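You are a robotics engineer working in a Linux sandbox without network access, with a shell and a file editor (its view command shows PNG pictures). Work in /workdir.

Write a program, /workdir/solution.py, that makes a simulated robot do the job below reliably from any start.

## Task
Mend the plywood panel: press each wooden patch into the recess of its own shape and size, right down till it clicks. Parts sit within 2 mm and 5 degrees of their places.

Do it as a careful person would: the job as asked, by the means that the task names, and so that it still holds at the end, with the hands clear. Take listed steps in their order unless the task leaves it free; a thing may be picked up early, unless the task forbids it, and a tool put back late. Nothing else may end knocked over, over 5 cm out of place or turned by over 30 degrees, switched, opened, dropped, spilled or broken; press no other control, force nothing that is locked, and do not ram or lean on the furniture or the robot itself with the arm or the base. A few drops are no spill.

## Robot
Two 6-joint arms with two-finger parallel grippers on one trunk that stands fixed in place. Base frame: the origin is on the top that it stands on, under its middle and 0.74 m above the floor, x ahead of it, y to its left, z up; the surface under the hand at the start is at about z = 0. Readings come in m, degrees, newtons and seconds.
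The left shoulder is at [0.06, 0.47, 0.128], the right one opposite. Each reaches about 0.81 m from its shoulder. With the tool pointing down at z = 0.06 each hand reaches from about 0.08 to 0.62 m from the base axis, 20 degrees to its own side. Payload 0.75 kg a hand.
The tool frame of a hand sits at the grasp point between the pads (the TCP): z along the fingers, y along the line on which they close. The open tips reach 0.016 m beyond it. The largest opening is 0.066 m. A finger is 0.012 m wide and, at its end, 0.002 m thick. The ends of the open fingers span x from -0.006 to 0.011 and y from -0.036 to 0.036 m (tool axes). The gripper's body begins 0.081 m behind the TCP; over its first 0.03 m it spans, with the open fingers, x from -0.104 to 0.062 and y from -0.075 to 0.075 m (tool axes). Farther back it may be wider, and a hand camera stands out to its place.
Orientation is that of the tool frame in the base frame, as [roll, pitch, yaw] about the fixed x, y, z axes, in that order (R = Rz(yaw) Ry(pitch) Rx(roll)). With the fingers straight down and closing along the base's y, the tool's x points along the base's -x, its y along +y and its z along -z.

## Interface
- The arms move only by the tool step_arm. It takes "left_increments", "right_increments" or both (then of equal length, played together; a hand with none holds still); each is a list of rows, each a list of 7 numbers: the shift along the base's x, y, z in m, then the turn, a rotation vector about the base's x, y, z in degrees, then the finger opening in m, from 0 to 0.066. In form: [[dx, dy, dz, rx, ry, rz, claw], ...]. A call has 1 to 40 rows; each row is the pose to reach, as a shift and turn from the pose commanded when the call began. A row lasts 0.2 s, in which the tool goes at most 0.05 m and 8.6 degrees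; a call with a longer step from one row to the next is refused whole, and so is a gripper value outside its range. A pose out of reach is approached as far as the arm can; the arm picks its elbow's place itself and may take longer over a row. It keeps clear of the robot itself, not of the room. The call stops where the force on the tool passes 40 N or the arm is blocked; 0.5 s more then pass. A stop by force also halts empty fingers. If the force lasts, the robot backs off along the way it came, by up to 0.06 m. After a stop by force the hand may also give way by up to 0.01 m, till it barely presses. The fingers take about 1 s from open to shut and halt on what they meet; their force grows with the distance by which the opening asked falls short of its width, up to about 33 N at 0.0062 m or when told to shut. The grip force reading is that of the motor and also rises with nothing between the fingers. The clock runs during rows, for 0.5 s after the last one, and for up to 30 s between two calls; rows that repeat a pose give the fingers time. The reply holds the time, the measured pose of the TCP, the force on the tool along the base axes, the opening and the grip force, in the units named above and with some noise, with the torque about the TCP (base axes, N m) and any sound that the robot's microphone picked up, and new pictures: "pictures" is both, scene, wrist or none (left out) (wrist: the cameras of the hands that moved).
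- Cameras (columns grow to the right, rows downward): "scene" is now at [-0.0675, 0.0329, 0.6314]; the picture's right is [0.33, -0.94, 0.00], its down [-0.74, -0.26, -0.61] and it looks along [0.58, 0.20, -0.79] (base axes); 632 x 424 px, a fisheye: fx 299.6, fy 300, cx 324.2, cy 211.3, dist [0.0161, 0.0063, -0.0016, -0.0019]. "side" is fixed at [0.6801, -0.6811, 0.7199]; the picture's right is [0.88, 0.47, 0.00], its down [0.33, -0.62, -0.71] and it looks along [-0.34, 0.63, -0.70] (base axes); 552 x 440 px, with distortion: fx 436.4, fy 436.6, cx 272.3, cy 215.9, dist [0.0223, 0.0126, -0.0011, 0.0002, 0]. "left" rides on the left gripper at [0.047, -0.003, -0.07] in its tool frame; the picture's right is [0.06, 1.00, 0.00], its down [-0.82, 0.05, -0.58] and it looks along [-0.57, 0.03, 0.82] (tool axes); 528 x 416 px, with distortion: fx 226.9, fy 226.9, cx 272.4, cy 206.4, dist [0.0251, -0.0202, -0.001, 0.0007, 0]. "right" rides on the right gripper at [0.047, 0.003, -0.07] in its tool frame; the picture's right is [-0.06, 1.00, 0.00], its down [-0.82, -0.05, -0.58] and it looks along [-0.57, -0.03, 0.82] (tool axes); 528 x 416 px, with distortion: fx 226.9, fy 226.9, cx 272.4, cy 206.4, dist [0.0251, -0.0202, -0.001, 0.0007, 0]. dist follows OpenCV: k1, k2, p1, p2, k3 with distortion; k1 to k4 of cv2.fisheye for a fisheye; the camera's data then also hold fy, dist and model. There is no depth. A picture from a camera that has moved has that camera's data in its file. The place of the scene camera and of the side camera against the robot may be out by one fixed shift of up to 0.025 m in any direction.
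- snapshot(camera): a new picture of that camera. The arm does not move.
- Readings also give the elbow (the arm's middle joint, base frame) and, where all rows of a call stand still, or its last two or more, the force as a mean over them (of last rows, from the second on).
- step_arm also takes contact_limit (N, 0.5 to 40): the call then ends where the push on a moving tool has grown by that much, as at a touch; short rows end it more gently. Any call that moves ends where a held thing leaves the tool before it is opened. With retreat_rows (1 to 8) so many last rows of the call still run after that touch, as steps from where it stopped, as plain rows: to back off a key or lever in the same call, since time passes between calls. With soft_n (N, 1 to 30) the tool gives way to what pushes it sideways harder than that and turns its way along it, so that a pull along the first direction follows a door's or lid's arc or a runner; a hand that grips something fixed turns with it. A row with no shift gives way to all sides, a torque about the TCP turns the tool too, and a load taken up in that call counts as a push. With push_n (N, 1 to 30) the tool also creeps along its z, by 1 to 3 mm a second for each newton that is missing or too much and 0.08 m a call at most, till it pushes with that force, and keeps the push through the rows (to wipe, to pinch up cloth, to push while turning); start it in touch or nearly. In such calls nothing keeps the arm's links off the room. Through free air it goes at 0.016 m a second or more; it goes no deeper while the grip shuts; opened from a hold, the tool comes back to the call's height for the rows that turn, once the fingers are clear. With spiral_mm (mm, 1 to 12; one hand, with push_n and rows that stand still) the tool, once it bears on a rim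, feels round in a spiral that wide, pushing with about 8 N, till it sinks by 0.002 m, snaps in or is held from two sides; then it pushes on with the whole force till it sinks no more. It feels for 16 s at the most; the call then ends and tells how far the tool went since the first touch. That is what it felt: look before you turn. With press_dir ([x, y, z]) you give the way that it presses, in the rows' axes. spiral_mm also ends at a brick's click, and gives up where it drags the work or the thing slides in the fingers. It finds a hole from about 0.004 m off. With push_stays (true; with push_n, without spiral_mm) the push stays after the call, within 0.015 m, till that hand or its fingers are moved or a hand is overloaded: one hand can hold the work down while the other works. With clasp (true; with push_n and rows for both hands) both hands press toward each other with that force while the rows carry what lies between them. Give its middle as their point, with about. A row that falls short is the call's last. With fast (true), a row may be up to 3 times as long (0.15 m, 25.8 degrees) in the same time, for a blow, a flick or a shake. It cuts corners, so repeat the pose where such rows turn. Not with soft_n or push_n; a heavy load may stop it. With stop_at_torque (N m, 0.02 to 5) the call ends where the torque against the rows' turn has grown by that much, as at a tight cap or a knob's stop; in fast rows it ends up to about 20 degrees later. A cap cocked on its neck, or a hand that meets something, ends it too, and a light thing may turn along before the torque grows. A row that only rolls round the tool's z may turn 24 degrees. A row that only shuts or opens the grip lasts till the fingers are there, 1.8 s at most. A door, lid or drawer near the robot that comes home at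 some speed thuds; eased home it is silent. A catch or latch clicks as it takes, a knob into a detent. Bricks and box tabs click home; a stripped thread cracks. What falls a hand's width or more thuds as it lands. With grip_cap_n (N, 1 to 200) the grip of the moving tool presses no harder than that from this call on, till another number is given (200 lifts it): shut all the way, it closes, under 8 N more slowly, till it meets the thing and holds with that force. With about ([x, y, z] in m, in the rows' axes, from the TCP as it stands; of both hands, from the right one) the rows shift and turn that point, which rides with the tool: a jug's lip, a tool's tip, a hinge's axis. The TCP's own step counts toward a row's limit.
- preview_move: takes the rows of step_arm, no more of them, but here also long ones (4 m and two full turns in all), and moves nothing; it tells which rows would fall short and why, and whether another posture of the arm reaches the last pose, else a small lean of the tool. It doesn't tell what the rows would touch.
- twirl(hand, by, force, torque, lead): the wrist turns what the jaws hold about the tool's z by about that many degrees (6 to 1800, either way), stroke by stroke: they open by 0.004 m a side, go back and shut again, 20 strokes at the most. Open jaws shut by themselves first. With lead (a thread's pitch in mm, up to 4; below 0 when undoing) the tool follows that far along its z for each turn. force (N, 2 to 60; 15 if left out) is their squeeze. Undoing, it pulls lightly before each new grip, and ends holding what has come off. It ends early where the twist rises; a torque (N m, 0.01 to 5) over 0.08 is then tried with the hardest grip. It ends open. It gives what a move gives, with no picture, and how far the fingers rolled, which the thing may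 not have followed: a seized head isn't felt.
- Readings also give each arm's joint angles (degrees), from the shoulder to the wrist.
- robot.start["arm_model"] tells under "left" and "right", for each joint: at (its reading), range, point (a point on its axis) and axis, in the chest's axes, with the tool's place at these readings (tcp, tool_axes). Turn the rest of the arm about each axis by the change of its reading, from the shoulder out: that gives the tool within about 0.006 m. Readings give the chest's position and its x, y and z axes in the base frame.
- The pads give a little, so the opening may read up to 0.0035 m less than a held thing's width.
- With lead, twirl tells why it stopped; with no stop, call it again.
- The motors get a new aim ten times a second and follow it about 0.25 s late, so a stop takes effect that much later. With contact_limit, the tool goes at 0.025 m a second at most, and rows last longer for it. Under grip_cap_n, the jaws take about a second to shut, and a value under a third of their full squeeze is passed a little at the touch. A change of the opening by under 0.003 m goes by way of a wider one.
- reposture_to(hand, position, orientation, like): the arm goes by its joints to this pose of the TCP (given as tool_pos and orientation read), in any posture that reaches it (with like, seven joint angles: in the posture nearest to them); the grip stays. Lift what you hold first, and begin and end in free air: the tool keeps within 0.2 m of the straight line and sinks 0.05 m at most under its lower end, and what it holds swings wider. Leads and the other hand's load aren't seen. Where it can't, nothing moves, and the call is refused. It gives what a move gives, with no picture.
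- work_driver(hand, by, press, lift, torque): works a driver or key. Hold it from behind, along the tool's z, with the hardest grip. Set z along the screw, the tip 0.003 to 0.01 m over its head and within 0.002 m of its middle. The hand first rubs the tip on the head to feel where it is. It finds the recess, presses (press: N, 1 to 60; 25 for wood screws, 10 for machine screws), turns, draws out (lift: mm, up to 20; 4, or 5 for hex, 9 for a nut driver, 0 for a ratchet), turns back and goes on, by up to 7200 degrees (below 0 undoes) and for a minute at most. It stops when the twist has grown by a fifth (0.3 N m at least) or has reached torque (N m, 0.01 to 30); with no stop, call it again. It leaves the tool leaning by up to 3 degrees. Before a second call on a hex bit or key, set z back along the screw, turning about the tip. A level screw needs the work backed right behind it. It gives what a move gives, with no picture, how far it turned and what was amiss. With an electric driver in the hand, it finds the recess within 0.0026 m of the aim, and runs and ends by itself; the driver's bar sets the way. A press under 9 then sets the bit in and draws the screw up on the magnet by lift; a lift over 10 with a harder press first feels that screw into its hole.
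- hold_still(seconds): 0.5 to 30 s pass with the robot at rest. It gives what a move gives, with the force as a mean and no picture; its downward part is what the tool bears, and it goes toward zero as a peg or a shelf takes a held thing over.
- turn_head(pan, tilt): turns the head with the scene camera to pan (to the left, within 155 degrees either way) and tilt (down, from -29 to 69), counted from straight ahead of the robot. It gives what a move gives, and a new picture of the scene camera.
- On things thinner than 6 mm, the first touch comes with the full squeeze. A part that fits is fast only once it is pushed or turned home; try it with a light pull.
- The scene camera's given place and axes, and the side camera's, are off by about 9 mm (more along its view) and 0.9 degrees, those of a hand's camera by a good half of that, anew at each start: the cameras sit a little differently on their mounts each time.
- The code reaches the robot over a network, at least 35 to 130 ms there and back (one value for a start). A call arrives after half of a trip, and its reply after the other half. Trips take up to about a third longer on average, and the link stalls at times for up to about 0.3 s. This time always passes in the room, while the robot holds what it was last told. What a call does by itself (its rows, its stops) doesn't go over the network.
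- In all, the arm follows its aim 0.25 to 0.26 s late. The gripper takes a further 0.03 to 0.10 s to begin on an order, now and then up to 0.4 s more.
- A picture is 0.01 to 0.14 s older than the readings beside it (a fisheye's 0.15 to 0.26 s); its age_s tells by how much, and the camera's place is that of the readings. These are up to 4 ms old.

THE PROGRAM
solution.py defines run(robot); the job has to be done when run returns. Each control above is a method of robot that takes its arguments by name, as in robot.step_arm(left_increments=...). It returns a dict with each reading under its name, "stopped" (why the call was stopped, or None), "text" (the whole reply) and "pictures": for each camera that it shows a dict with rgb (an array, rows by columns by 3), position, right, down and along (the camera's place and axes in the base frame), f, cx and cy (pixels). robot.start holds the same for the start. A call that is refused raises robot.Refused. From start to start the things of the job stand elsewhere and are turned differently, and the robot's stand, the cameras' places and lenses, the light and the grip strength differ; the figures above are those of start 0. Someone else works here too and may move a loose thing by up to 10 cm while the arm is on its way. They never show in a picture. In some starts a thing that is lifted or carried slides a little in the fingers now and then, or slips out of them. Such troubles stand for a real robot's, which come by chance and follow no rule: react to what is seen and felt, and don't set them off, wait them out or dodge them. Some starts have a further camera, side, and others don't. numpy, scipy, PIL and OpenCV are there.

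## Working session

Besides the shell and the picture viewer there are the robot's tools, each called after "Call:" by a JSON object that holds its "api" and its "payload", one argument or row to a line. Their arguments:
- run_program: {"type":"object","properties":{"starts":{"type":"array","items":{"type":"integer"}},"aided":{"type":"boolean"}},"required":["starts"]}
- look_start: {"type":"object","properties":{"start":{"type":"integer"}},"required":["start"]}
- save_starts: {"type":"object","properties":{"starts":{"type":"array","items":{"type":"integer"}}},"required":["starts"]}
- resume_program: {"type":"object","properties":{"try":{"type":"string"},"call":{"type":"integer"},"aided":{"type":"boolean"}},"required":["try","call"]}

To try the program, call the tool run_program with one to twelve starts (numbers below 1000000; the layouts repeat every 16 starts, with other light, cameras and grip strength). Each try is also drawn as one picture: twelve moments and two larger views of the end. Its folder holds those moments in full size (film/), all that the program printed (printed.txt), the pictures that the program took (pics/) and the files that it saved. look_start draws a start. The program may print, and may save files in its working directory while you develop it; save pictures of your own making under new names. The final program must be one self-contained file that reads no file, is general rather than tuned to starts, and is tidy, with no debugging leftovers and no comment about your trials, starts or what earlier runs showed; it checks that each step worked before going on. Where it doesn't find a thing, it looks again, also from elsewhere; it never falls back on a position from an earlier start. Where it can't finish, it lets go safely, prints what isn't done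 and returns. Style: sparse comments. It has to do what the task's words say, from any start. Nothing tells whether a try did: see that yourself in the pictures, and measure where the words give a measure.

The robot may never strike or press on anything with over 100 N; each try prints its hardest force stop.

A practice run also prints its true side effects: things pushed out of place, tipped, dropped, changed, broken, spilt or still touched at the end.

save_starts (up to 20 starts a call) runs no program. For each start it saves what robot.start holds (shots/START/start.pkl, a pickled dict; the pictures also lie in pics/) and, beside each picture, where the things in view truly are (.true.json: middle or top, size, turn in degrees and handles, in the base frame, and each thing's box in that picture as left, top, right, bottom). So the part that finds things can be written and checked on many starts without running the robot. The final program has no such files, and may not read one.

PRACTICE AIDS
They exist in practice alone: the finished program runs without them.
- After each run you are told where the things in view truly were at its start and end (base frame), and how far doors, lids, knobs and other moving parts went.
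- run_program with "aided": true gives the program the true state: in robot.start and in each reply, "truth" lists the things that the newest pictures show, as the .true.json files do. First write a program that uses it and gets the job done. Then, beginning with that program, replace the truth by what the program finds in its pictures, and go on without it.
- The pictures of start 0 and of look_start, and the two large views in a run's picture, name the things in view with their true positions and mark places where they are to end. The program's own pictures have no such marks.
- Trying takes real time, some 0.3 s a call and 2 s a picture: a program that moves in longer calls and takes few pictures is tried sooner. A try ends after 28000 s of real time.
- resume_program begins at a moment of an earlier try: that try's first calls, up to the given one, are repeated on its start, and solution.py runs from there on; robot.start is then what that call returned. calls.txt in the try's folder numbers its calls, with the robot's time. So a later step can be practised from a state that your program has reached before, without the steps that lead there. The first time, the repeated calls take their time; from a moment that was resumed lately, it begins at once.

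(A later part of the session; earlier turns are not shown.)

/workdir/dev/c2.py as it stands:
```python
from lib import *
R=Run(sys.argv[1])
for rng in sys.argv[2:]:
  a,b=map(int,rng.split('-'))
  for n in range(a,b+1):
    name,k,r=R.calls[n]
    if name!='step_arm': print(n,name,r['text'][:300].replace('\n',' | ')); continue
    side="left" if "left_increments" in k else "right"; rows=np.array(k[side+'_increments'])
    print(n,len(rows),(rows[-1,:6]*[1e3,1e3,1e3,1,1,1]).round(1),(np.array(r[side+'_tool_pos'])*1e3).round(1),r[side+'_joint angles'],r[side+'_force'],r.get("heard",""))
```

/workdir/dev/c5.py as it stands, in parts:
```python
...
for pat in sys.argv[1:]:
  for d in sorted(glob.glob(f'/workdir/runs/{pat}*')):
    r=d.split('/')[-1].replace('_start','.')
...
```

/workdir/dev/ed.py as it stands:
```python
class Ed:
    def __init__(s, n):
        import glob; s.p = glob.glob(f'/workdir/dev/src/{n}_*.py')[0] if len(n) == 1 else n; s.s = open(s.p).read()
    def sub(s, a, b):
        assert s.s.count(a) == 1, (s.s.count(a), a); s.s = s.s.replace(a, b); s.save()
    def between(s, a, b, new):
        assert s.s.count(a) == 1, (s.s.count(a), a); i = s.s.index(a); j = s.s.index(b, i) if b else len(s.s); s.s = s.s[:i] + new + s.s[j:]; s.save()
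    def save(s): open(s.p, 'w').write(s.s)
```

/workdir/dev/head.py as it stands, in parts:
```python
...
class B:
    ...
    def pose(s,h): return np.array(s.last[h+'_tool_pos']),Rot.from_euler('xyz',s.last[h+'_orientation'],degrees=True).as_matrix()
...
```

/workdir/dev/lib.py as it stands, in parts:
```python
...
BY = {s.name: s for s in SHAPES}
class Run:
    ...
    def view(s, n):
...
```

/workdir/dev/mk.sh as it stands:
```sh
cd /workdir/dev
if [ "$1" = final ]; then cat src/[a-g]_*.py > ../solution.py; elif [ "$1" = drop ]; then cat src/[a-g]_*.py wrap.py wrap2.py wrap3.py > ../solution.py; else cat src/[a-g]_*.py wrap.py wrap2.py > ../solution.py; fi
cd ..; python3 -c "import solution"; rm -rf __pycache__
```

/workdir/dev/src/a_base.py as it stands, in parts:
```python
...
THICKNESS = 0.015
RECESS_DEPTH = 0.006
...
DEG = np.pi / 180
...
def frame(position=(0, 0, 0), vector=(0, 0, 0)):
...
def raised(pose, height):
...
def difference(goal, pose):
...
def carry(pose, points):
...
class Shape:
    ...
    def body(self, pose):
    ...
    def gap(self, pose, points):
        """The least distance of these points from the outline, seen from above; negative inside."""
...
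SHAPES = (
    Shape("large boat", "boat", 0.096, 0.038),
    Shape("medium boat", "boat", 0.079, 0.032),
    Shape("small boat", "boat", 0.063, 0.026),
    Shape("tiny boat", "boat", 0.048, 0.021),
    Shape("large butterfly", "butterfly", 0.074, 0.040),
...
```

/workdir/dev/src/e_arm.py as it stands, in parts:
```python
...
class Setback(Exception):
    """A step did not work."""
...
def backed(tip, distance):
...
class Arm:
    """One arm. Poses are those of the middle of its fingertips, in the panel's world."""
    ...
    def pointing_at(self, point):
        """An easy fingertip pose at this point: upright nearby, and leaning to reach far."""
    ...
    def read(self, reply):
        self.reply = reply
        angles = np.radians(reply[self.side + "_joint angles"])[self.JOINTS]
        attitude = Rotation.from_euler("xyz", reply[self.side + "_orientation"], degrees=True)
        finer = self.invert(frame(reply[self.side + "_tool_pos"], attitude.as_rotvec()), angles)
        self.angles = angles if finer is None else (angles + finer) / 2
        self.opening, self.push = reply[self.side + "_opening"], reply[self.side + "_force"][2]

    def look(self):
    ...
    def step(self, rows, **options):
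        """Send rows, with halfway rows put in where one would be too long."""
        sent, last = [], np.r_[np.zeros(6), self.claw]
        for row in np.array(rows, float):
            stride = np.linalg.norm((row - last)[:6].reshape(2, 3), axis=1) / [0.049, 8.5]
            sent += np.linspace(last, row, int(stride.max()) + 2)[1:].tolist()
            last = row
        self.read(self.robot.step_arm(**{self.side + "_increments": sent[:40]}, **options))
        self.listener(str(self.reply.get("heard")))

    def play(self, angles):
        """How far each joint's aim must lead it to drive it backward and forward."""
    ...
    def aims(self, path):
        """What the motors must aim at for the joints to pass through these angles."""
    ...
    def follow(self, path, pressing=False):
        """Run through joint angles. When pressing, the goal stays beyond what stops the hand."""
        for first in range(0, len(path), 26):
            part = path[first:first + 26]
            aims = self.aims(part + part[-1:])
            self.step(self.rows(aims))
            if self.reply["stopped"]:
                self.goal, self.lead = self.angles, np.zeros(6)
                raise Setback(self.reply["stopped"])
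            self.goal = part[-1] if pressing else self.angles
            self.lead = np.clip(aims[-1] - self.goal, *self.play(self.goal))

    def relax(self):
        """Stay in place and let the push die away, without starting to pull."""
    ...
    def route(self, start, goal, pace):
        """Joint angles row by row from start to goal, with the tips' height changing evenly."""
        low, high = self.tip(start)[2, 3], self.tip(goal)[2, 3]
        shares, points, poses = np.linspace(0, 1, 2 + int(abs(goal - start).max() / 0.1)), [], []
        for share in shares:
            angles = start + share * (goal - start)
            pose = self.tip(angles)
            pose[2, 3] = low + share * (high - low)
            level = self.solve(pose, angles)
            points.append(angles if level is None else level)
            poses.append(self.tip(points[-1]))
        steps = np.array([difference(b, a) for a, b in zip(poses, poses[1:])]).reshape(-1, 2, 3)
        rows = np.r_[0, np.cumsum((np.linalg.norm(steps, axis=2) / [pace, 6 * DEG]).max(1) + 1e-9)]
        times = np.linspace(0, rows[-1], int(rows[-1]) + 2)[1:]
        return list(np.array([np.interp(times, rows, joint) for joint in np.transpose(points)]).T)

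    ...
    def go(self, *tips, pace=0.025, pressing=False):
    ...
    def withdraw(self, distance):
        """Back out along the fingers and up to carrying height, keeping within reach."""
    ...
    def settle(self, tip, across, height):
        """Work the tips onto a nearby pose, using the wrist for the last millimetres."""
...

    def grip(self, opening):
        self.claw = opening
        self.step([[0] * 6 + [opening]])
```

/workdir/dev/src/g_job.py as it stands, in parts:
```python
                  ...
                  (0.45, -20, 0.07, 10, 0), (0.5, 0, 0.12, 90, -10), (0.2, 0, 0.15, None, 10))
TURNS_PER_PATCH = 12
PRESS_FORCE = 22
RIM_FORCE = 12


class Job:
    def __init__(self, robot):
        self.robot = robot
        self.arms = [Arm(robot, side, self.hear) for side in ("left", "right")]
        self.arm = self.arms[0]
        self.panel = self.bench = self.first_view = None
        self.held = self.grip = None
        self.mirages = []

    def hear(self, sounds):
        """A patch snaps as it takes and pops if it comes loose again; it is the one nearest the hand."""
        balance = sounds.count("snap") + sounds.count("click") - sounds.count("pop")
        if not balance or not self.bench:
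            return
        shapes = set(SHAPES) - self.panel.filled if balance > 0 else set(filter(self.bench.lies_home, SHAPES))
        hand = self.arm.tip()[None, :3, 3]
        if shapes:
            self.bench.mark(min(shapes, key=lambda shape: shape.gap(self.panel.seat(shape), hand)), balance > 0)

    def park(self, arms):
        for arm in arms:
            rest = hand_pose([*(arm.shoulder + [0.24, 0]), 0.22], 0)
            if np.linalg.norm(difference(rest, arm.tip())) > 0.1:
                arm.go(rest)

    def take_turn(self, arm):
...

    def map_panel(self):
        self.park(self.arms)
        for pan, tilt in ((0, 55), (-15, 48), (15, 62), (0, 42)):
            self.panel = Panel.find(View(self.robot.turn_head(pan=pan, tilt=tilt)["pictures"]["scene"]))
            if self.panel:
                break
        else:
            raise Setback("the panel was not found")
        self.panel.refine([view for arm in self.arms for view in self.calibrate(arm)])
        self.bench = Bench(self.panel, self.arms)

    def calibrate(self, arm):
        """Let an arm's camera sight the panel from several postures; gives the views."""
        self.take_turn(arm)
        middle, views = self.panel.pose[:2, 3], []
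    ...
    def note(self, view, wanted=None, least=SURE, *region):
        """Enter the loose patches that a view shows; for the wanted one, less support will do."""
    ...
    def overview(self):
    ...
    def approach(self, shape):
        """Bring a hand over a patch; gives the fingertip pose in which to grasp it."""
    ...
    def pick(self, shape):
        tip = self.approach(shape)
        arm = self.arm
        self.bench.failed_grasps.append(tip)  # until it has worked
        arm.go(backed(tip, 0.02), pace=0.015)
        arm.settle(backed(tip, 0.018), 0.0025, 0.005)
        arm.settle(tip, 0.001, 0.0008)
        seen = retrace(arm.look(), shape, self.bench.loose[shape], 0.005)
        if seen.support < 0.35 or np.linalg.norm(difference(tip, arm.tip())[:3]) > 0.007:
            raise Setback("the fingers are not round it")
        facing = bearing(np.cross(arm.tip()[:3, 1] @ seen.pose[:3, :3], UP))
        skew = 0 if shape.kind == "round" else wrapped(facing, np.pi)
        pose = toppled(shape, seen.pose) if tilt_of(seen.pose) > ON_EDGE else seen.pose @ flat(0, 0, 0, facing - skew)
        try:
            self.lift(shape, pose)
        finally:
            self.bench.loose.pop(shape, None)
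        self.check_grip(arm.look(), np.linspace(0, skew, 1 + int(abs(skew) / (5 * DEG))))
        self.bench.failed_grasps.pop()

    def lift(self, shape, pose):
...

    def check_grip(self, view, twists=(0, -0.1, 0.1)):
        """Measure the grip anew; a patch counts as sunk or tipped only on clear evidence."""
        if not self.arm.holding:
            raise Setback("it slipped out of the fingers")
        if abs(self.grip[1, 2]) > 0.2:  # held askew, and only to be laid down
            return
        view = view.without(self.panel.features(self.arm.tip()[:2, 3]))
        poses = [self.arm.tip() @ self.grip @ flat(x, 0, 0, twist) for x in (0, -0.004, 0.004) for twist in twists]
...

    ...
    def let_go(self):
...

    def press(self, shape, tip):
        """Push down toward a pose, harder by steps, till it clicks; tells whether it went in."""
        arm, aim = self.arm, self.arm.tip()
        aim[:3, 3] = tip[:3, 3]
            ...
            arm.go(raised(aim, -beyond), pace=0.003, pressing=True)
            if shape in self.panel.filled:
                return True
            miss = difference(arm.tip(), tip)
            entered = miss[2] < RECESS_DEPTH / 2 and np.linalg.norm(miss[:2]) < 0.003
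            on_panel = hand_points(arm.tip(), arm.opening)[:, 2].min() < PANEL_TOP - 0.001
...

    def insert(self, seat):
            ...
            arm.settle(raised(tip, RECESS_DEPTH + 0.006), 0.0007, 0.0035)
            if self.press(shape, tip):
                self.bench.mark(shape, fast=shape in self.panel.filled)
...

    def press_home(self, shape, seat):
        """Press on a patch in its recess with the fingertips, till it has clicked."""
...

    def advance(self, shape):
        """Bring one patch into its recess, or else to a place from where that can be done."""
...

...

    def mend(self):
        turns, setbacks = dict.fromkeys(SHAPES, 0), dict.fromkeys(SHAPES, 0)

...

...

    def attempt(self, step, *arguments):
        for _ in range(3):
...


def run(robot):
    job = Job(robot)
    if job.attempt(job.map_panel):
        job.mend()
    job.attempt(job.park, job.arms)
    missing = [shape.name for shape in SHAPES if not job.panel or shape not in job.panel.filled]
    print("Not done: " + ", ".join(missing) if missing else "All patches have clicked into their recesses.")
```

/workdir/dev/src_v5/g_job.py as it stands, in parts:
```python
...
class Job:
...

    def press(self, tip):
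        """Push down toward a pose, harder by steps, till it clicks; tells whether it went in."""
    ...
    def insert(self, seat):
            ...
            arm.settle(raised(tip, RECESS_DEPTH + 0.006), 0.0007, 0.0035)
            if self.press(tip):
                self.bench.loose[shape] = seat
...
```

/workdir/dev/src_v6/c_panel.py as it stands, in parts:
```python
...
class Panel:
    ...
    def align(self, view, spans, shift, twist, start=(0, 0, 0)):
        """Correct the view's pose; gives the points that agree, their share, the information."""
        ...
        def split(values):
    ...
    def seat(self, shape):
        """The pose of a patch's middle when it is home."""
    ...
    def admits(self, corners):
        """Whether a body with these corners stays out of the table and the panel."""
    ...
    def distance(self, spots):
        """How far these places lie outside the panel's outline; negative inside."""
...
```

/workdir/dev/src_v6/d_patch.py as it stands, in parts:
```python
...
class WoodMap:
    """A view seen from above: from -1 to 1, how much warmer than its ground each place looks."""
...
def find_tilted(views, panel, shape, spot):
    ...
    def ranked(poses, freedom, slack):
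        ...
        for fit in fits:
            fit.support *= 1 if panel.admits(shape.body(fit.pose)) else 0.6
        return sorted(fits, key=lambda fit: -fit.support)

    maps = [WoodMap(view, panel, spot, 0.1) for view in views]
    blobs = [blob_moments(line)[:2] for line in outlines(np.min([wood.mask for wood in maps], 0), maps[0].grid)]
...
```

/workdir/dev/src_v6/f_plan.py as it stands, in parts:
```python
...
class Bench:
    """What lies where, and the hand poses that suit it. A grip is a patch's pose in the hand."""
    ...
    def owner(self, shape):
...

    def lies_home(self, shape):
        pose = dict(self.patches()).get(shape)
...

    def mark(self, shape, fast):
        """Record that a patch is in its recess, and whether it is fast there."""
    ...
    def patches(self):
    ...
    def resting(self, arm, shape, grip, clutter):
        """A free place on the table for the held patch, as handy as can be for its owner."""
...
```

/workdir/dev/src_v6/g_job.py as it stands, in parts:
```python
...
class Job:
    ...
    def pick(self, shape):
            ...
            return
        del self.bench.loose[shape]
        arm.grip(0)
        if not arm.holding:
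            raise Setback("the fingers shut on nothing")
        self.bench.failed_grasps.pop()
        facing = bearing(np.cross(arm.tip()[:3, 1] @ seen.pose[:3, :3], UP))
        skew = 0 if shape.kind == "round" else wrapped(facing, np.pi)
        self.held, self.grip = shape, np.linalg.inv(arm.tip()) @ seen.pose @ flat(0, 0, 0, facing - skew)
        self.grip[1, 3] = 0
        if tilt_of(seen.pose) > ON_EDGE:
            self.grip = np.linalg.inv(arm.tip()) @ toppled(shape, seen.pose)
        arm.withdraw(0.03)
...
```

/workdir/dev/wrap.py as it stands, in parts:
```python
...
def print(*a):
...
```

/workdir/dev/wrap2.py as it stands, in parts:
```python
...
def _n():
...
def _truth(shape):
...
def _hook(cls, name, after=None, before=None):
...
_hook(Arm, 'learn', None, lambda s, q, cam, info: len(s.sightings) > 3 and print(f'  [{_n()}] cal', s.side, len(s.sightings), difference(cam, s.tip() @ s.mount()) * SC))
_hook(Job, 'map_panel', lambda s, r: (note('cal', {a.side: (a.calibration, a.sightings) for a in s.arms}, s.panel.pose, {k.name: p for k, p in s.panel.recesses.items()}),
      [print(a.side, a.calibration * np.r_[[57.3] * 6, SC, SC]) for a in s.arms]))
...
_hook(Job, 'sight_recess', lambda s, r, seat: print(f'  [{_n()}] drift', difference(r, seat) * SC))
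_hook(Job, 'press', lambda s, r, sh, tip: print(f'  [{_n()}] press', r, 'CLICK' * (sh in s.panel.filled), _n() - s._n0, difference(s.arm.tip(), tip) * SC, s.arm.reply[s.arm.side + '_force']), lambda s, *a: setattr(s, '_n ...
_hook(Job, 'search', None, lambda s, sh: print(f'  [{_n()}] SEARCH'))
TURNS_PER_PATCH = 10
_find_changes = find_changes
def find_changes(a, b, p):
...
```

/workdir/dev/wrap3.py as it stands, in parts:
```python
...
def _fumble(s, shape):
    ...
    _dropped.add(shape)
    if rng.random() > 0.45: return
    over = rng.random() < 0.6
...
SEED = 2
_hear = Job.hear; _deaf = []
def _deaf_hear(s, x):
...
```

View /workdir/pics/c4.png

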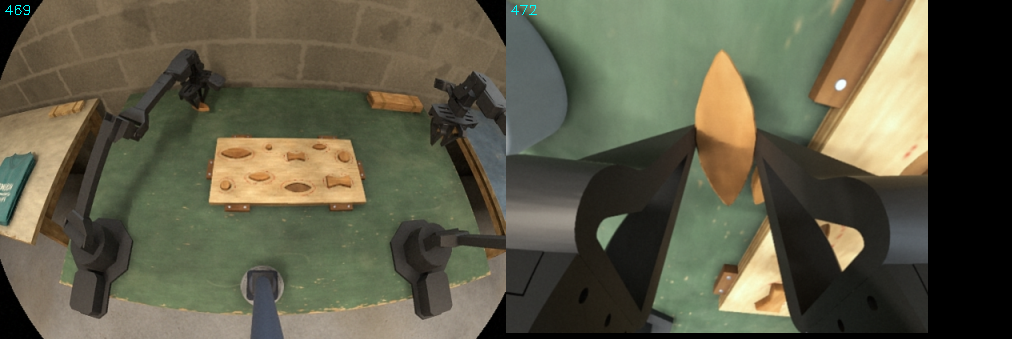

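```bash
cd /workdir/dev && python3 c2.py 19.95 463-468 | cut -c1-140; echo; python3 c2.py 19.83 192-202 | cut -c1-140; cat > c6.py <<'E'
from lib import *
R=Run('19.82'); print([(n,R.calls[n][0]) for n in range(238,246)])
class Rb: start=R.L[0][2]
arms=[Arm(Rb,s,lambda x:0) for s in ('left','right')]
for a in arms: a.calibration=R.cal[1][a.side][0]; a.read(R.calls[240][2]); a.goal=a.angles; a.clears_robot=lambda t:True
v=R.view(241); p0=v.pose.copy(); R.panel.filled={BY[k] for k in R.noted[228][3]}; print(R.panel.align(v,(12,8,5,3,2),0.015,0.4*DEG)[:2],difference(v.pose,p0))
w=WoodMap(v,R.panel); cl=w.grid[(w.mask>0)&(R.panel.distance(w.grid)>0.006)]; print(len(cl))
B=Bench(R.panel,arms); g=R.grips[240][4]; print(g, np.linalg.det(g[:3,:3]))
print(B.resting(arms[0],BY['small round'],g,cl))
E
python3 c6.py
```

```text
463 2 [ 3.8 -1.   7.  -0.1 -0.8 -0.4] [592.4 225.9  25. ] [25.3, 56.4, 0.0, 37.4, -2.1, 85.2, -88.0] [-8.0, 4.5, 2.7] 
464 2 [ 1.9 -2.4  0.  -0.7 -0.5 -0.1] [594.5 224.7  25.3] [25.3, 56.6, 0.0, 36.9, -2.0, 85.0, -88.0] [-24.7, 11.6, -0.3] 
465 1 [0. 0. 0. 0. 0. 0.] [594.6 224.7  25.3] [25.3, 56.7, 0.0, 36.8, -2.0, 85.0, -88.0] [-24.3, 11.2, 0.3] 
466 1 [0. 0. 0. 0. 0. 0.] [595.5 223.8  25.4] [25.3, 56.8, 0.0, 36.5, -1.8, 84.9, -88.1] [-27.8, 11.8, 0.3] 
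467 6 [ 0.1 -0.6 42.3 -0.2  0.   0.2] [597.8 222.8  65.9] [25.3, 58.9, 0.0, 24.7, -1.8, 94.6, -88.2] [-24.8, 11.3, -3.6] 
468 1 [0. 0. 0. 0. 0. 0.] [597.8 222.8  66. ] [25.3, 58.9, 0.0, 24.6, -1.8, 94.6, -88.2] [-23.4, 10.6, -3.3] 

192 5 [ -3.1 -15.6 -60.5   9.3  -2.4   0.2] [578.5 187.3  38.2] [27.7, 58.6, 0.0, 30.6, 2.6, 89.9, 103.9] [7.1, -2.7, 6.4] 
193 3 [ 2.3 -1.   7.8 -1.2 -2.3 -0.2] [577.  187.9  19.2] [27.7, 58.2, 0.0, 35.1, 2.6, 85.9, 103.9] [34.5, -18.0, -0.3] 
194 2 [ 2.4 -1.  10.3 -0.4 -0.9 -0.3] [578.7 186.9  28.8] [27.8, 57.1, 0.0, 35.4, 2.5, 85.6, 103.7] [-5.1, 3.0, -7.0] 
195 2 [ -1.6   1.9 -27.5   1.2   1.8   0.1] [579.9 186.3  27.1] [27.8, 57.4, 0.0, 35.1, 2.5, 85.3, 103.6] [-1.9, 1.4, 4.2] 
196 2 [-2.1  1.7 -2.1  0.5  0.7  0.4] [577.3 188.8  21.9] [27.8, 57.9, 0.0, 35.0, 2.2, 86.2, 103.7] [-30.3, 15.9, -2.3] 
197 2 [ 4.9 -3.7 30.8 -1.8 -2.9  0.1] [580.4 187.1  30.4] [27.8, 57.8, 0.0, 33.7, 2.2, 86.6, 103.7] [-1.8, 0.6, -6.9] 
198 2 [ -4.8   4.2 -36.1   1.3   3.2  -0.2] [577.4 187.3  16.9] [27.8, 57.9, 0.0, 36.0, 2.6, 84.9, 103.6] [24.9, -14.2, 10.2] 
199 2 [ 4.9 -1.5 36.9 -1.4 -2.7  0. ] [577.4 188.5  24.4] [27.7, 57.1, 0.0, 36.1, 2.7, 85.3, 103.6] [-2.4, 1.3, -8.4] 
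200 1 [0. 0. 0. 0. 0. 0.] [577.4 188.3  25.3] [27.7, 57.1, 0.0, 36.0, 2.7, 85.4, 103.6] [-2.3, 1.2, -7.9] 
201 1 [0. 0. 0. 0. 0. 0.] [580.1 187.2  35. ] [27.6, 57.0, 0.0, 34.5, 2.7, 86.3, 103.6] [3.7, -2.4, -2.8] 
202 1 [ 2.3 -0.6 10.1 -0.3 -0.6  0. ] [582.5 186.2  48.7] [27.6, 56.7, 0.0, 32.3, 2.7, 87.8, 103.6] [-16.5, 8.4, -5.6] 
[(238, 'step_arm'), (239, 'step_arm'), (240, 'step_arm'), (241, 'snapshot'), (242, 'step_arm'), (243, 'step_arm'), (244, 'snapshot'), (245, 'step_arm')]
(548, np.float64(0.958041958041958)) [ 0.04  0.01  0.   -0.01  0.05 -0.  ]
2084
[[ 0.94 -0.01 -0.35  0.01]
 [ 0.01  1.   -0.01 -0.  ]
 [ 0.35  0.01  0.94 -0.  ]
 [ 0.    0.    0.    1.  ]] 1.0000000000000002Traceback (most recent call last):
  File "/workdir/dev/c6.py", line 9, in <module>
    print(B.resting(arms[0],BY['small round'],g,cl))
          ~~~~~~~~~^^^^^^^^^^^^^^^^^^^^^^^^^^^^^^^^
  File "/workdir/dev/src/f_plan.py", line 139, in resting
    raise Setback("there is no free place for it")
lib.Setback: there is no free place for it
```

```bash
cd /workdir/dev && cat > c7.py <<'E'
from lib import *
Z=[]
for pat in sys.argv[1:]:
  for d in sorted(glob.glob(f'/workdir/runs/{pat}*')):
    r=d.split('/')[-1].replace('_start','.'); R=Run(r)
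    for n,g in R.grips.items():
        if n not in R.looks: continue
        side=R.looks[n][2]; e=R.calls[n-1]
        if e[0]!='step_arm': continue
        rows=np.array(e[1][side+'_increments']); L=np.linalg.norm(rows[-1,:2])
        if L<0.06: continue
        p=max(k for k in range(n-6,n-1) if side+'_joint angles' in R.calls[k][2])
        Z.append((round((R.looks[n][4]@g[3])[2,3]*1e3,1),r,n,R.calls[p][2][side+'_joint angles'][3],e[2][side+'_joint angles'][3]))
Z.sort(); z=np.array([x[0] for x in Z]); print(len(z),np.percentile(z,[0,1,5,25,50,75,95,100]))
for x in Z[:10]+Z[-3:]: print(*x)
E
python3 c7.py 017 018 019
```

```text
Traceback (most recent call last):
  File "/workdir/dev/c7.py", line 12, in <module>
    p=max(k for k in range(n-6,n-1) if side+'_joint angles' in R.calls[k][2])
ValueError: max() iterable argument is empty
```

```bash
cd /workdir/dev && sed -i 's/range(n-6,n-1)/range(1,n-1)/' c7.py && python3 c7.py 017 018 019; python3 - <<'E'
import glob,collections
for d in sorted(glob.glob('/workdir/runs/018*')): print(sum('preview' in l for l in open(d+'/calls.txt')),end=' ')
E
```

```text
489 [38.1  44.83 46.3  48.   49.9  51.8  54.06 65.3 ]
38.1 019.95 472 24.6 82.5
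43.3 017.109 308 147.4 32.0
43.6 017.107 298 82.7 72.9
44.2 018.118 46 144.0 59.8
44.3 018.112 65 133.5 63.3
44.9 017.100 343 109.0 62.4
45.0 017.109 48 146.1 54.6
45.1 019.82 176 73.9 36.3
45.2 017.111 45 142.1 51.3
45.4 018.122 384 140.5 82.9
56.3 019.92 62 50.3 79.2
58.8 019.82 269 51.0 106.9
65.3 018.113 92 50.7 50.3
28 28 26 22 29 24 27 33 30 24 25 25 
```

```bash
cd /workdir/dev && cat > e1.py <<'E'
from ed import Ed
e=Ed('e')
e.sub('''            self.lead = np.clip(aims[-1] - self.goal, *self.play(self.goal))
''','''            lead = aims[-1] - self.goal
            # Near full reach a slight error in length bends the elbow a lot, and its neighbours by half that.
            lead[[1, 4]] += (lead[2] - np.clip(lead[2], -0.6 * DEG, 0.6 * DEG)) / 2
            self.lead = np.clip(lead, *self.play(self.goal))
''')
e.sub('''        """Joint angles row by row from start to goal, with the tips' height changing evenly."""
        low, high = self.tip(start)[2, 3], self.tip(goal)[2, 3]
''','''        """Joint angles row by row from start to goal, with the tips on a flat arch."""
        first, last = self.tip(start)[:3, 3], self.tip(goal)[:3, 3]
        arch = min(0.05 * np.linalg.norm((last - first)[:2]), 0.012)
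''')
e.sub("pose[2, 3] = low + share * (high - low)","pose[2, 3] = first[2] + share * (last[2] - first[2]) + 2 * arch * np.sqrt(share * (1 - share))")
e.between("    def grip(self, opening","",'''    def grip(self, opening):
        """Move the fingers, easing the shoulder's pull so that the hand does not creep up meanwhile."""
        self.claw, lead = opening, self.lead.copy()
        lead[1] = max(lead[1], 0.6 * self.play(self.goal)[0][1])
        self.step(self.rows([self.goal + lead]))
        self.lead = lead


''')
d=Ed('d')
d.sub('''            fit.support *= 1 if panel.admits(shape.body(fit.pose)) else 0.6
''','''            fit.support *= 1 if panel.admits(shape.body(fit.pose)) else 0.6
            if fit.pose[2, 2] < 0:
                fit.pose = fit.pose @ frame(vector=(np.pi, 0, 0))
''')
f=Ed('f')
f.between("    def lies_home(self","    def mark(","")
g=Ed('g')
g.sub("RIM_FORCE = 12\n","RIM_FORCE = 12\nPRESS_POINTS = (0, 0.25, -0.25)  # along a patch, in lengths\n")
g.sub('''        self.mirages = []
''','''        self.mirages = []
        self.turns, self.setbacks = dict.fromkeys(SHAPES, 0), dict.fromkeys(SHAPES, 0)
        self.clicks = 0
''')
g.between("    def hear(self","    def park(",'''    def hear(self, sounds):
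        """A patch snaps as it takes, and pops if it comes loose again."""
        balance = sounds.count("snap") + sounds.count("click") - sounds.count("pop")
        if not balance or not self.bench:
            return
        self.clicks += balance
        for shape in SHAPES if balance > 0 else list(self.panel.filled):
            if shape.gap(self.panel.seat(shape), self.arm.tip()[None, :3, 3]) < 0.015:
                self.bench.mark(shape, fast=balance > 0)

''')
g.between("        try:\n            self.lift(shape, pose)","    def check_grip(",'''        del self.bench.loose[shape]
        arm.grip(0)
        if not arm.holding:
            raise Setback("the fingers shut on nothing")
        self.held, self.grip = shape, np.linalg.inv(arm.tip()) @ pose
        self.grip[1, 3] = 0
        arm.withdraw(0.03)
        self.check_grip(arm.look(), np.linspace(0, skew, 1 + int(abs(skew) / (5 * DEG))))
        self.bench.failed_grasps.pop()

''')
g.between("    def press_home(self","    def advance(",'''    def press_on_top(self, shape, seat, along):
        """Press on a patch in its recess with the fingertips; tells whether it is down."""
        arm = self.arm
        tip = arm.pointing_at(carry(seat, np.array([along * shape.length, 0, THICKNESS / 2])))
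        arm.claw = 0.004
        arm.go(raised(tip, 0.03))
        arm.settle(raised(tip, 0.01), 0.0015, 0.004)
        down = self.press(tip)
        arm.relax()
        arm.withdraw(0.04)
        return down

    def press_home(self, shape, seat):
        for along in PRESS_POINTS:
            if shape in self.panel.filled or not self.press_on_top(shape, seat, along):
                break
        if shape not in self.panel.filled:
            raise Setback("it did not click")

    def press_again(self, shape, along):
        self.take_turn(self.bench.owner(shape))
        if not self.press_on_top(shape, self.panel.seat(shape), along):
            self.bench.mark(shape, fast=False)

''')
g.sub("    def press(self, shape, tip):","    def press(self, tip):")
g.sub("arm, aim = self.arm, self.arm.tip()","arm, aim, clicks = self.arm, self.arm.tip(), self.clicks")
g.sub('''            if shape in self.panel.filled:
                return True
''','''            if self.clicks > clicks or self.held in self.panel.filled:
                return True
''')
g.sub("entered = miss[2] < RECESS_DEPTH / 2 and","entered = -0.008 < miss[2] < RECESS_DEPTH / 2 and")
g.sub("if self.press(shape, tip):","if self.press(tip):")
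g.between("    def mend(self):","    def attempt(",'''    def work_on(self, shape, step, *arguments):
        try:
            step(shape, *arguments)
        except (Setback, self.robot.Refused) as setback:
            print(f"Setback with the {shape.name} patch: {setback}")
            self.setbacks[shape] += 1
            if not self.attempt(self.recover) and self.held:
                self.attempt(self.put_away)

    def fill_recesses(self):
        """Stay with a patch that is begun unless it gives much trouble; then take the nearest."""
        def rank(shape):
            pose = self.bench.loose.get(shape)
            way = np.inf if pose is None else np.linalg.norm(difference(pose, self.arm.tip())[:2])
            return self.setbacks[shape] // 3, self.turns[shape] == 0, way

        while todo := [shape for shape in SHAPES if shape not in self.panel.filled and self.turns[shape] < MOST_TURNS]:
            shape = min(todo, key=rank)
            self.turns[shape] += 1
            self.work_on(shape, self.advance)

    def mend(self):
        self.fill_recesses()
        for along, shape in product(PRESS_POINTS, SHAPES):
            if shape in self.panel.filled and self.clicks < len(self.panel.filled):  # some patch has popped
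                self.work_on(shape, self.press_again, along)
                self.fill_recesses()

    def report(self):
        filled = self.panel.filled if self.panel else ()
        undone = [f"the {shape.name} patch is not home" for shape in SHAPES if shape not in filled]
        if self.clicks < len(filled):
            undone.append("a patch has come loose and did not click again")
        print("Not done: " + "; ".join(undone) if undone else "All patches have clicked into their recesses.")

''')
g.sub('''        self.bench = Bench(self.panel, self.arms)
''','''        self.bench = Bench(self.panel, self.arms)
        self.park(self.arms)
        self.first_view = self.overview()
        self.note(self.first_view)
''')
g.sub("    def map_panel(self):\n",'''    def survey(self):
        """Map the panel, calibrate the arms against it and spot the patches."""
''')
g.sub("job.map_panel","job.survey")
g.between("    missing = [shape.name","","    job.report()\n")
w=Ed('/workdir/dev/wrap2.py')
w.sub("lambda s, r, sh, tip: print(f'  [{_n()}] press', r, 'CLICK' * (sh in s.panel.filled),","lambda s, r, tip: print(f'  [{_n()}] press', r, 'CLICK' * (s.clicks > s._c0),")
w.sub("s.arm.reply[s.arm.side + '_force']), lambda s, *a: setattr(s, '_n0', _n()))","s.arm.reply[s.arm.side + '_force']), lambda s, *a: (setattr(s, '_n0', _n()), setattr(s, '_c0', s.clicks)))")
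w.sub("'map_panel'","'survey'"); w.sub("TURNS_PER_PATCH = 10\n","")
w.s+='''_hook(Job, 'press_again', None, lambda s, sh, al: print(f'[{_n()}] t={s.arm.reply["time_s"]} == {sh.name}\\n  [{_n()}] HEARD again'))
'''; w.save()
g.sub("TURNS_PER_PATCH = 12","MOST_TURNS = 12")
w=Ed('/workdir/dev/wrap3.py')
w.between("_hear = Job.hear","",'''_fill = Job.fill_recesses; _once = []
def _knock(s):
    _fill(s)
    if _once or len(s.panel.filled) < 9: return
    _once.append(1); rng = _rng[0]
    for k, i in enumerate(rng.permutation(9)[:2]):
        shape = SHAPES[i]; s.bench.mark(shape, fast=False); tip = s.approach(shape); arm = s.arm
        arm.go(backed(tip, 0.02), pace=0.015); arm.settle(tip, 0.001, 0.0008); arm.grip(0)
        out = k == 1 and rng.random() < 0.5; start = arm.tip()
        arm.go(raised(start, 0.014 if out else 0.004), pace=0.003)
        if out: arm.go(raised(start, 0.012) @ frame((0, rng.choice([0.008, 0.03]), 0)), pace=0.01)
        s.let_go(); s.bench.mark(shape, fast=True); s.robot.snapshot(camera=arm.side)
        print(f'[{_n()}] t=0 == {shape.name}\\n  [{_n()}] DROP', out, _truth(shape))
Job.fill_recesses = _knock
''')
w.sub("rng.random() > 0.45","rng.random() > 0.2")
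E
python3 e1.py; sh mk.sh drop; grep -n "pop(shape" src/*
```

```text
src/f_plan.py:48:            self.loose.pop(shape, None)
src/g_job.py:126:        self.bench.loose.pop(shape, None)
```

Call:
{"api": "run_program", "payload": {
  "starts": [64,67,71,79,86,90,93,96],
  "aided": true
}}

```text
start 64: the program ran to its end; ended at 850 s after 571 calls; force stops 0; side effects: none; picture: runs/020_start64/film.png
truly, at the start (base frame, m): large boat patch middle [0.564, -0.307, 0.008], turned -31.0 degrees; small round patch middle [0.23, -0.389, 0.008], turned -51.0 degrees; small butterfly patch middle [0.275, 0.369, 0.008], turned 8.0 degrees; tiny boat patch middle [0.28, 0.276, 0.008], turned -122.0 degrees; large round patch middle [0.351, 0.288, 0.008], turned -70.0 degrees; medium round patch middle [0.574, -0.389, 0.008], turned 75.0 degrees; small boat patch middle [0.473, -0.365, 0.008], turned -111.0 degrees; medium boat patch middle [0.641, 0.06, 0.008], turned -147.0 degrees; large butterfly patch middle [0.462, 0.292, 0.008], turned 68.0 degrees; plywood panel middle [0.35, -0.08, 0.009], turned -90.0 degrees
truly, at the end (base frame, m): large boat patch middle [0.401, 0.082, 0.02], turned 90.0 degrees; small round patch middle [0.428, -0.022, 0.02], turned -43.0 degrees; small butterfly patch middle [0.39, -0.108, 0.02], turned 91.0 degrees; tiny boat patch middle [0.432, -0.19, 0.02], turned -89.0 degrees; large round patch middle [0.392, -0.268, 0.02], turned -151.0 degrees; medium round patch middle [0.283, 0.106, 0.02], turned 176.0 degrees; small boat patch middle [0.314, 0.008, 0.02], turned -90.0 degrees; medium boat patch middle [0.28, -0.105, 0.02], turned 90.0 degrees; large butterfly patch middle [0.298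, -0.232, 0.02], turned 90.0 degrees
2 setbacks; 0 misses; {'snap': 11, 'pop': 2} All patches have clicked into their recesses. real 903 cpu 35

start 67: the program ran to its end; ended at 842 s after 530 calls; force stops 0; side effects: none; picture: runs/020_start67/film.png
truly, at the start (base frame, m): large boat patch middle [0.425, -0.566, 0.008], turned -175.0 degrees; small round patch middle [0.156, -0.38, 0.008], turned 176.0 degrees; small butterfly patch middle [0.198, 0.394, 0.008], turned -29.0 degrees; tiny boat patch middle [0.232, 0.239, 0.008], turned -25.0 degrees; large round patch middle [0.409, 0.283, 0.008], turned -20.0 degrees; medium round patch middle [0.332, -0.591, 0.008], turned 14.0 degrees; small boat patch middle [0.353, -0.42, 0.008], turned 140.0 degrees; medium boat patch middle [0.578, 0.186, 0.008], turned -106.0 degrees; large butterfly patch middle [0.413, 0.2, 0.008], turned -151.0 degrees; plywood panel middle [0.35, -0.13, 0.009], turned -90.0 degrees
truly, at the end (base frame, m): 
4 setbacks; 1 misses; {'snap': 11, 'pop': 2} All patches have clicked into their recesses. real 881 cpu 36

start 71: the program ran to its end; ended at 783 s after 492 calls; force stops 0; side effects: none; picture: runs/020_start71/film.png
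truly, at the start (base frame, m): large boat patch middle [0.435, -0.441, 0.008], turned -84.0 degrees; small round patch middle [0.176, -0.482, 0.008], turned -12.0 degrees; small butterfly patch middle [0.13, 0.357, 0.008], turned -50.0 degrees; tiny boat patch middle [0.276, 0.242, 0.008], turned 70.0 degrees; large round patch middle [0.332, 0.355, 0.008], turned 57.0 degrees; medium round patch middle [0.353, -0.553, 0.008], turned 102.0 degrees; small boat patch middle [0.345, -0.436, 0.008], turned -150.0 degrees; medium boat patch middle [0.59, 0.179, 0.008], turned 25.0 degrees; large butterfly patch middle [0.369, 0.232, 0.008], turned -130.0 degrees; plywood panel middle [0.35, -0.13, 0.009], turned -90.0 degrees
truly, at the end (base frame, m): large boat patch middle [0.402, 0.032, 0.02], turned 90.0 degrees; small round patch middle [0.428, -0.072, 0.02], turned 23.0 degrees; small butterfly patch middle [0.39, -0.158, 0.02], turned 90.0 degrees; tiny boat patch middle [0.431, -0.24, 0.02], turned 90.0 degrees; large round patch middle [0.391, -0.318, 0.02], turned -43.0 degrees; medium round patch middle [0.284, 0.056, 0.02], turned -168.0 degrees; small boat patch middle [0.314, -0.042, 0.02], turned -90.0 degrees; medium boat patch middle [0.28, -0.155, 0.02], turned -90.0 degrees; large butterfly patch middle [0.297, -0.282, 0.02], turned 90.0 degrees; plywood panel middle [0.35, -0.13, 0.009], turned -90.0 degrees
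2 setbacks; 0 misses; {'pop': 2, 'snap': 11} All patches have clicked into their recesses. real 833 cpu 32

start 79: the program crashed; ended at 682 s after 408 calls; force stops 0; side effects: none; picture: runs/020_start79/film.png
truly, at the start (base frame, m): large boat patch middle [0.454, -0.414, 0.008], turned -102.0 degrees; small round patch middle [0.288, -0.365, 0.008], turned -50.0 degrees; small butterfly patch middle [0.164, 0.353, 0.008], turned -58.0 degrees; tiny boat patch middle [0.146, 0.146, 0.008], turned 149.0 degrees; large round patch middle [0.452, 0.228, 0.008], turned -97.0 degrees; medium round patch middle [0.424, -0.529, 0.008], turned -82.0 degrees; small boat patch middle [0.371, -0.393, 0.008], turned 32.0 degrees; medium boat patch middle [0.595, 0.23, 0.008], turned -113.0 degrees; large butterfly patch middle [0.375, 0.258, 0.008], turned 68.0 degrees; plywood panel middle [0.35, -0.08, 0.009], turned -90.0 degrees
truly, at the end (base frame, m): large boat patch middle [0.402, 0.082, 0.02], turned -90.0 degrees; small round patch middle [0.428, -0.022, 0.02], turned -12.0 degrees; small butterfly patch middle [0.39, -0.108, 0.02], turned -89.0 degrees; tiny boat patch middle [0.432, -0.19, 0.02], turned 89.0 degrees; large round patch middle [0.392, -0.268, 0.02], turned -179.0 degrees; medium round patch middle [0.284, 0.106, 0.02], turned 37.0 degrees; small boat patch middle [0.314, 0.008, 0.02], turned 90.0 degrees; medium boat patch middle [0.28, -0.105, 0.02], turned -90.0 degrees; large butterfly patch middle [0.298, -0.232, 0.02], turned 90.0 degrees; plywood panel middle [0.35, -0.08, 0.009], turned -90.0 degrees
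1 setbacks; 0 misses; {'snap': 9}   [408] inspect True T[0.428, -0.022, 0.02] yaw -12.0 tilt 0 real 708 cpu 39
Traceback (most recent call last):
  File "solution.py", line 1457, in run
    _run(_Rec(robot))
    ~~~~^^^^^^^^^^^^^
  File "solution.py", line 1432, in run
    job.mend()
    ~~~~~~~~^^
  File "solution.py", line 1406, in mend
    self.fill_recesses()
    ~~~~~~~~~~~~~~~~~~^^
  File "solution.py", line 1548, in _knock
    shape = SHAPES[i]; s.bench.mark(shape, fast=False); tip = s.approach(shape); arm = s.arm
                                                              ~~~~~~~~~~^^^^^^^
  File "solution.py", line 1206, in approach
    raise Setback("it does not stay in one place")
<run_path>.Setback: it does not stay in one place

start 86: the program ran to its end; ended at 1223 s after 1205 calls; force stops 1, the hardest at 40 N; side effects: none; picture: runs/020_start86/film.png
truly, at the start (base frame, m): large boat patch middle [0.629, -0.389, 0.008], turned -21.0 degrees; small round patch middle [0.185, -0.447, 0.008], turned 127.0 degrees; small butterfly patch middle [0.256, 0.414, 0.008], turned -156.0 degrees; tiny boat patch middle [0.192, 0.176, 0.008], turned 99.0 degrees; large round patch middle [0.507, 0.247, 0.008], turned -146.0 degrees; medium round patch middle [0.496, -0.569, 0.008], turned 39.0 degrees; small boat patch middle [0.526, -0.413, 0.008], turned 22.0 degrees; medium boat patch middle [0.62, 0.12, 0.008], turned -140.0 degrees; large butterfly patch middle [0.366, 0.277, 0.008], turned -87.0 degrees; plywood panel middle [0.35, -0.13, 0.009], turned -90.0 degrees
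truly, at the end (base frame, m): large boat patch middle [0.402, 0.032, 0.02], turned 90.0 degrees; small round patch middle [0.133, -0.438, 0.008], turned 123.0 degrees; small butterfly patch middle [0.39, -0.158, 0.02], turned 90.0 degrees; tiny boat patch middle [0.432, -0.24, 0.02], turned 90.0 degrees; large round patch middle [0.392, -0.318, 0.02], turned 115.0 degrees; medium round patch middle [0.284, 0.056, 0.02], turned 124.0 degrees; small boat patch middle [0.314, -0.042, 0.02], turned 90.0 degrees; medium boat patch middle [0.28, -0.155, 0.02], turned 90.0 degrees; large butterfly patch middle [0.298, -0.282, 0.02], turned -90.0 degrees; plywood panel middle [0.35, -0.13, 0.009], turned -90.0 degrees
16 setbacks; 0 misses; {'snap': 8} Not done: the small round patch is not home real 1473 cpu 91

start 90: the program ran to its end; ended at 907 s after 544 calls; force stops 0; side effects: none; picture: runs/020_start90/film.png
truly, at the start (base frame, m): large boat patch middle [0.567, -0.339, 0.008], turned 90.0 degrees; small round patch middle [0.177, -0.503, 0.008], turned 164.0 degrees; small butterfly patch middle [0.236, 0.362, 0.008], turned 164.0 degrees; tiny boat patch middle [0.096, 0.191, 0.008], turned -30.0 degrees; large round patch middle [0.392, 0.366, 0.008], turned -38.0 degrees; medium round patch middle [0.279, -0.48, 0.008], turned -156.0 degrees; small boat patch middle [0.346, -0.405, 0.008], turned -94.0 degrees; medium boat patch middle [0.594, 0.251, 0.008], turned 147.0 degrees; large butterfly patch middle [0.386, 0.245, 0.008], turned -143.0 degrees; plywood panel middle [0.3, -0.08, 0.009], turned -90.0 degrees
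truly, at the end (base frame, m): large boat patch middle [0.352, 0.081, 0.02], turned 90.0 degrees; small round patch middle [0.378, -0.023, 0.02], turned 138.0 degrees; small butterfly patch middle [0.34, -0.109, 0.02], turned 90.0 degrees; tiny boat patch middle [0.381, -0.191, 0.02], turned 89.0 degrees; large round patch middle [0.341, -0.269, 0.02], turned -144.0 degrees; medium round patch middle [0.235, 0.106, 0.02], turned -59.0 degrees; small boat patch middle [0.264, 0.008, 0.02], turned -90.0 degrees; medium boat patch middle [0.23, -0.105, 0.02], turned 90.0 degrees; large butterfly patch middle [0.247, -0.232, 0.02], turned 90.0 degrees; taped trimmings bundle middle [0.66, -0.6, 0.02], turned -89.0 degrees
4 setbacks; 2 misses; {'snap': 11, 'pop': 2} All patches have clicked into their recesses. real 903 cpu 45

start 93: the program ran to its end; ended at 1022 s after 646 calls; force stops 1, the hardest at 42 N; side effects: none; picture: runs/020_start93/film.png
truly, at the start (base frame, m): large boat patch middle [0.465, -0.43, 0.008], turned -62.0 degrees; small round patch middle [0.189, -0.519, 0.008], turned 41.0 degrees; small butterfly patch middle [0.312, 0.248, 0.008], turned -66.0 degrees; tiny boat patch middle [0.167, 0.151, 0.008], turned -117.0 degrees; large round patch middle [0.397, 0.319, 0.008], turned -13.0 degrees; medium round patch middle [0.286, -0.413, 0.008], turned -115.0 degrees; small boat patch middle [0.387, -0.447, 0.008], turned 108.0 degrees; medium boat patch middle [0.526, 0.241, 0.008], turned 100.0 degrees; large butterfly patch middle [0.394, 0.214, 0.008], turned -11.0 degrees; plywood panel middle [0.35, -0.13, 0.009], turned -90.0 degrees
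truly, at the end (base frame, m): large boat patch middle [0.402, 0.032, 0.02], turned 90.0 degrees; small round patch middle [0.428, -0.072, 0.02], turned 36.0 degrees; small butterfly patch middle [0.39, -0.158, 0.02], turned -90.0 degrees; tiny boat patch middle [0.432, -0.24, 0.02], turned -90.0 degrees; large round patch middle [0.392, -0.318, 0.02], turned -119.0 degrees; medium round patch middle [0.284, 0.056, 0.02], turned -55.0 degrees; small boat patch middle [0.314, -0.042, 0.02], turned -90.0 degrees; medium boat patch middle [0.28, -0.155, 0.02], turned -90.0 degrees; large butterfly patch middle [0.298, -0.282, 0.02], turned -90.0 degrees; plywood panel middle [0.35, -0.13, 0.009], turned -90.0 degrees
7 setbacks; 2 misses; {'snap': 14, 'pop': 5} All patches have clicked into their recesses. real 1077 cpu 53

start 96: the program ran to its end; ended at 879 s after 555 calls; force stops 1, the hardest at 40 N; side effects: none; picture: runs/020_start96/film.png
truly, at the start (base frame, m): large boat patch middle [0.564, -0.307, 0.008], turned -31.0 degrees; small round patch middle [0.23, -0.389, 0.008], turned -51.0 degrees; small butterfly patch middle [0.275, 0.369, 0.008], turned 8.0 degrees; tiny boat patch middle [0.28, 0.276, 0.008], turned -122.0 degrees; large round patch middle [0.351, 0.288, 0.008], turned -70.0 degrees; medium round patch middle [0.574, -0.389, 0.008], turned 75.0 degrees; small boat patch middle [0.473, -0.365, 0.008], turned -111.0 degrees; medium boat patch middle [0.641, 0.06, 0.008], turned -147.0 degrees; large butterfly patch middle [0.462, 0.292, 0.008], turned 68.0 degrees; plywood panel middle [0.35, -0.08, 0.009], turned -90.0 degrees
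truly, at the end (base frame, m): large boat patch middle [0.402, 0.083, 0.02], turned 90.0 degrees; small round patch middle [0.428, -0.021, 0.02], turned -41.0 degrees; small butterfly patch middle [0.39, -0.107, 0.02], turned -90.0 degrees; tiny boat patch middle [0.432, -0.189, 0.02], turned -90.0 degrees; large round patch middle [0.392, -0.267, 0.02], turned -64.0 degrees; medium round patch middle [0.284, 0.106, 0.02], turned 158.0 degrees; small boat patch middle [0.314, 0.008, 0.02], turned -90.0 degrees; medium boat patch middle [0.28, -0.105, 0.02], turned 90.0 degrees; large butterfly patch middle [0.298, -0.232, 0.02], turned 90.0 degrees
5 setbacks; 1 misses; {'pop': 1, 'snap': 10} All patches have clicked into their recesses. real 907 cpu 42
```

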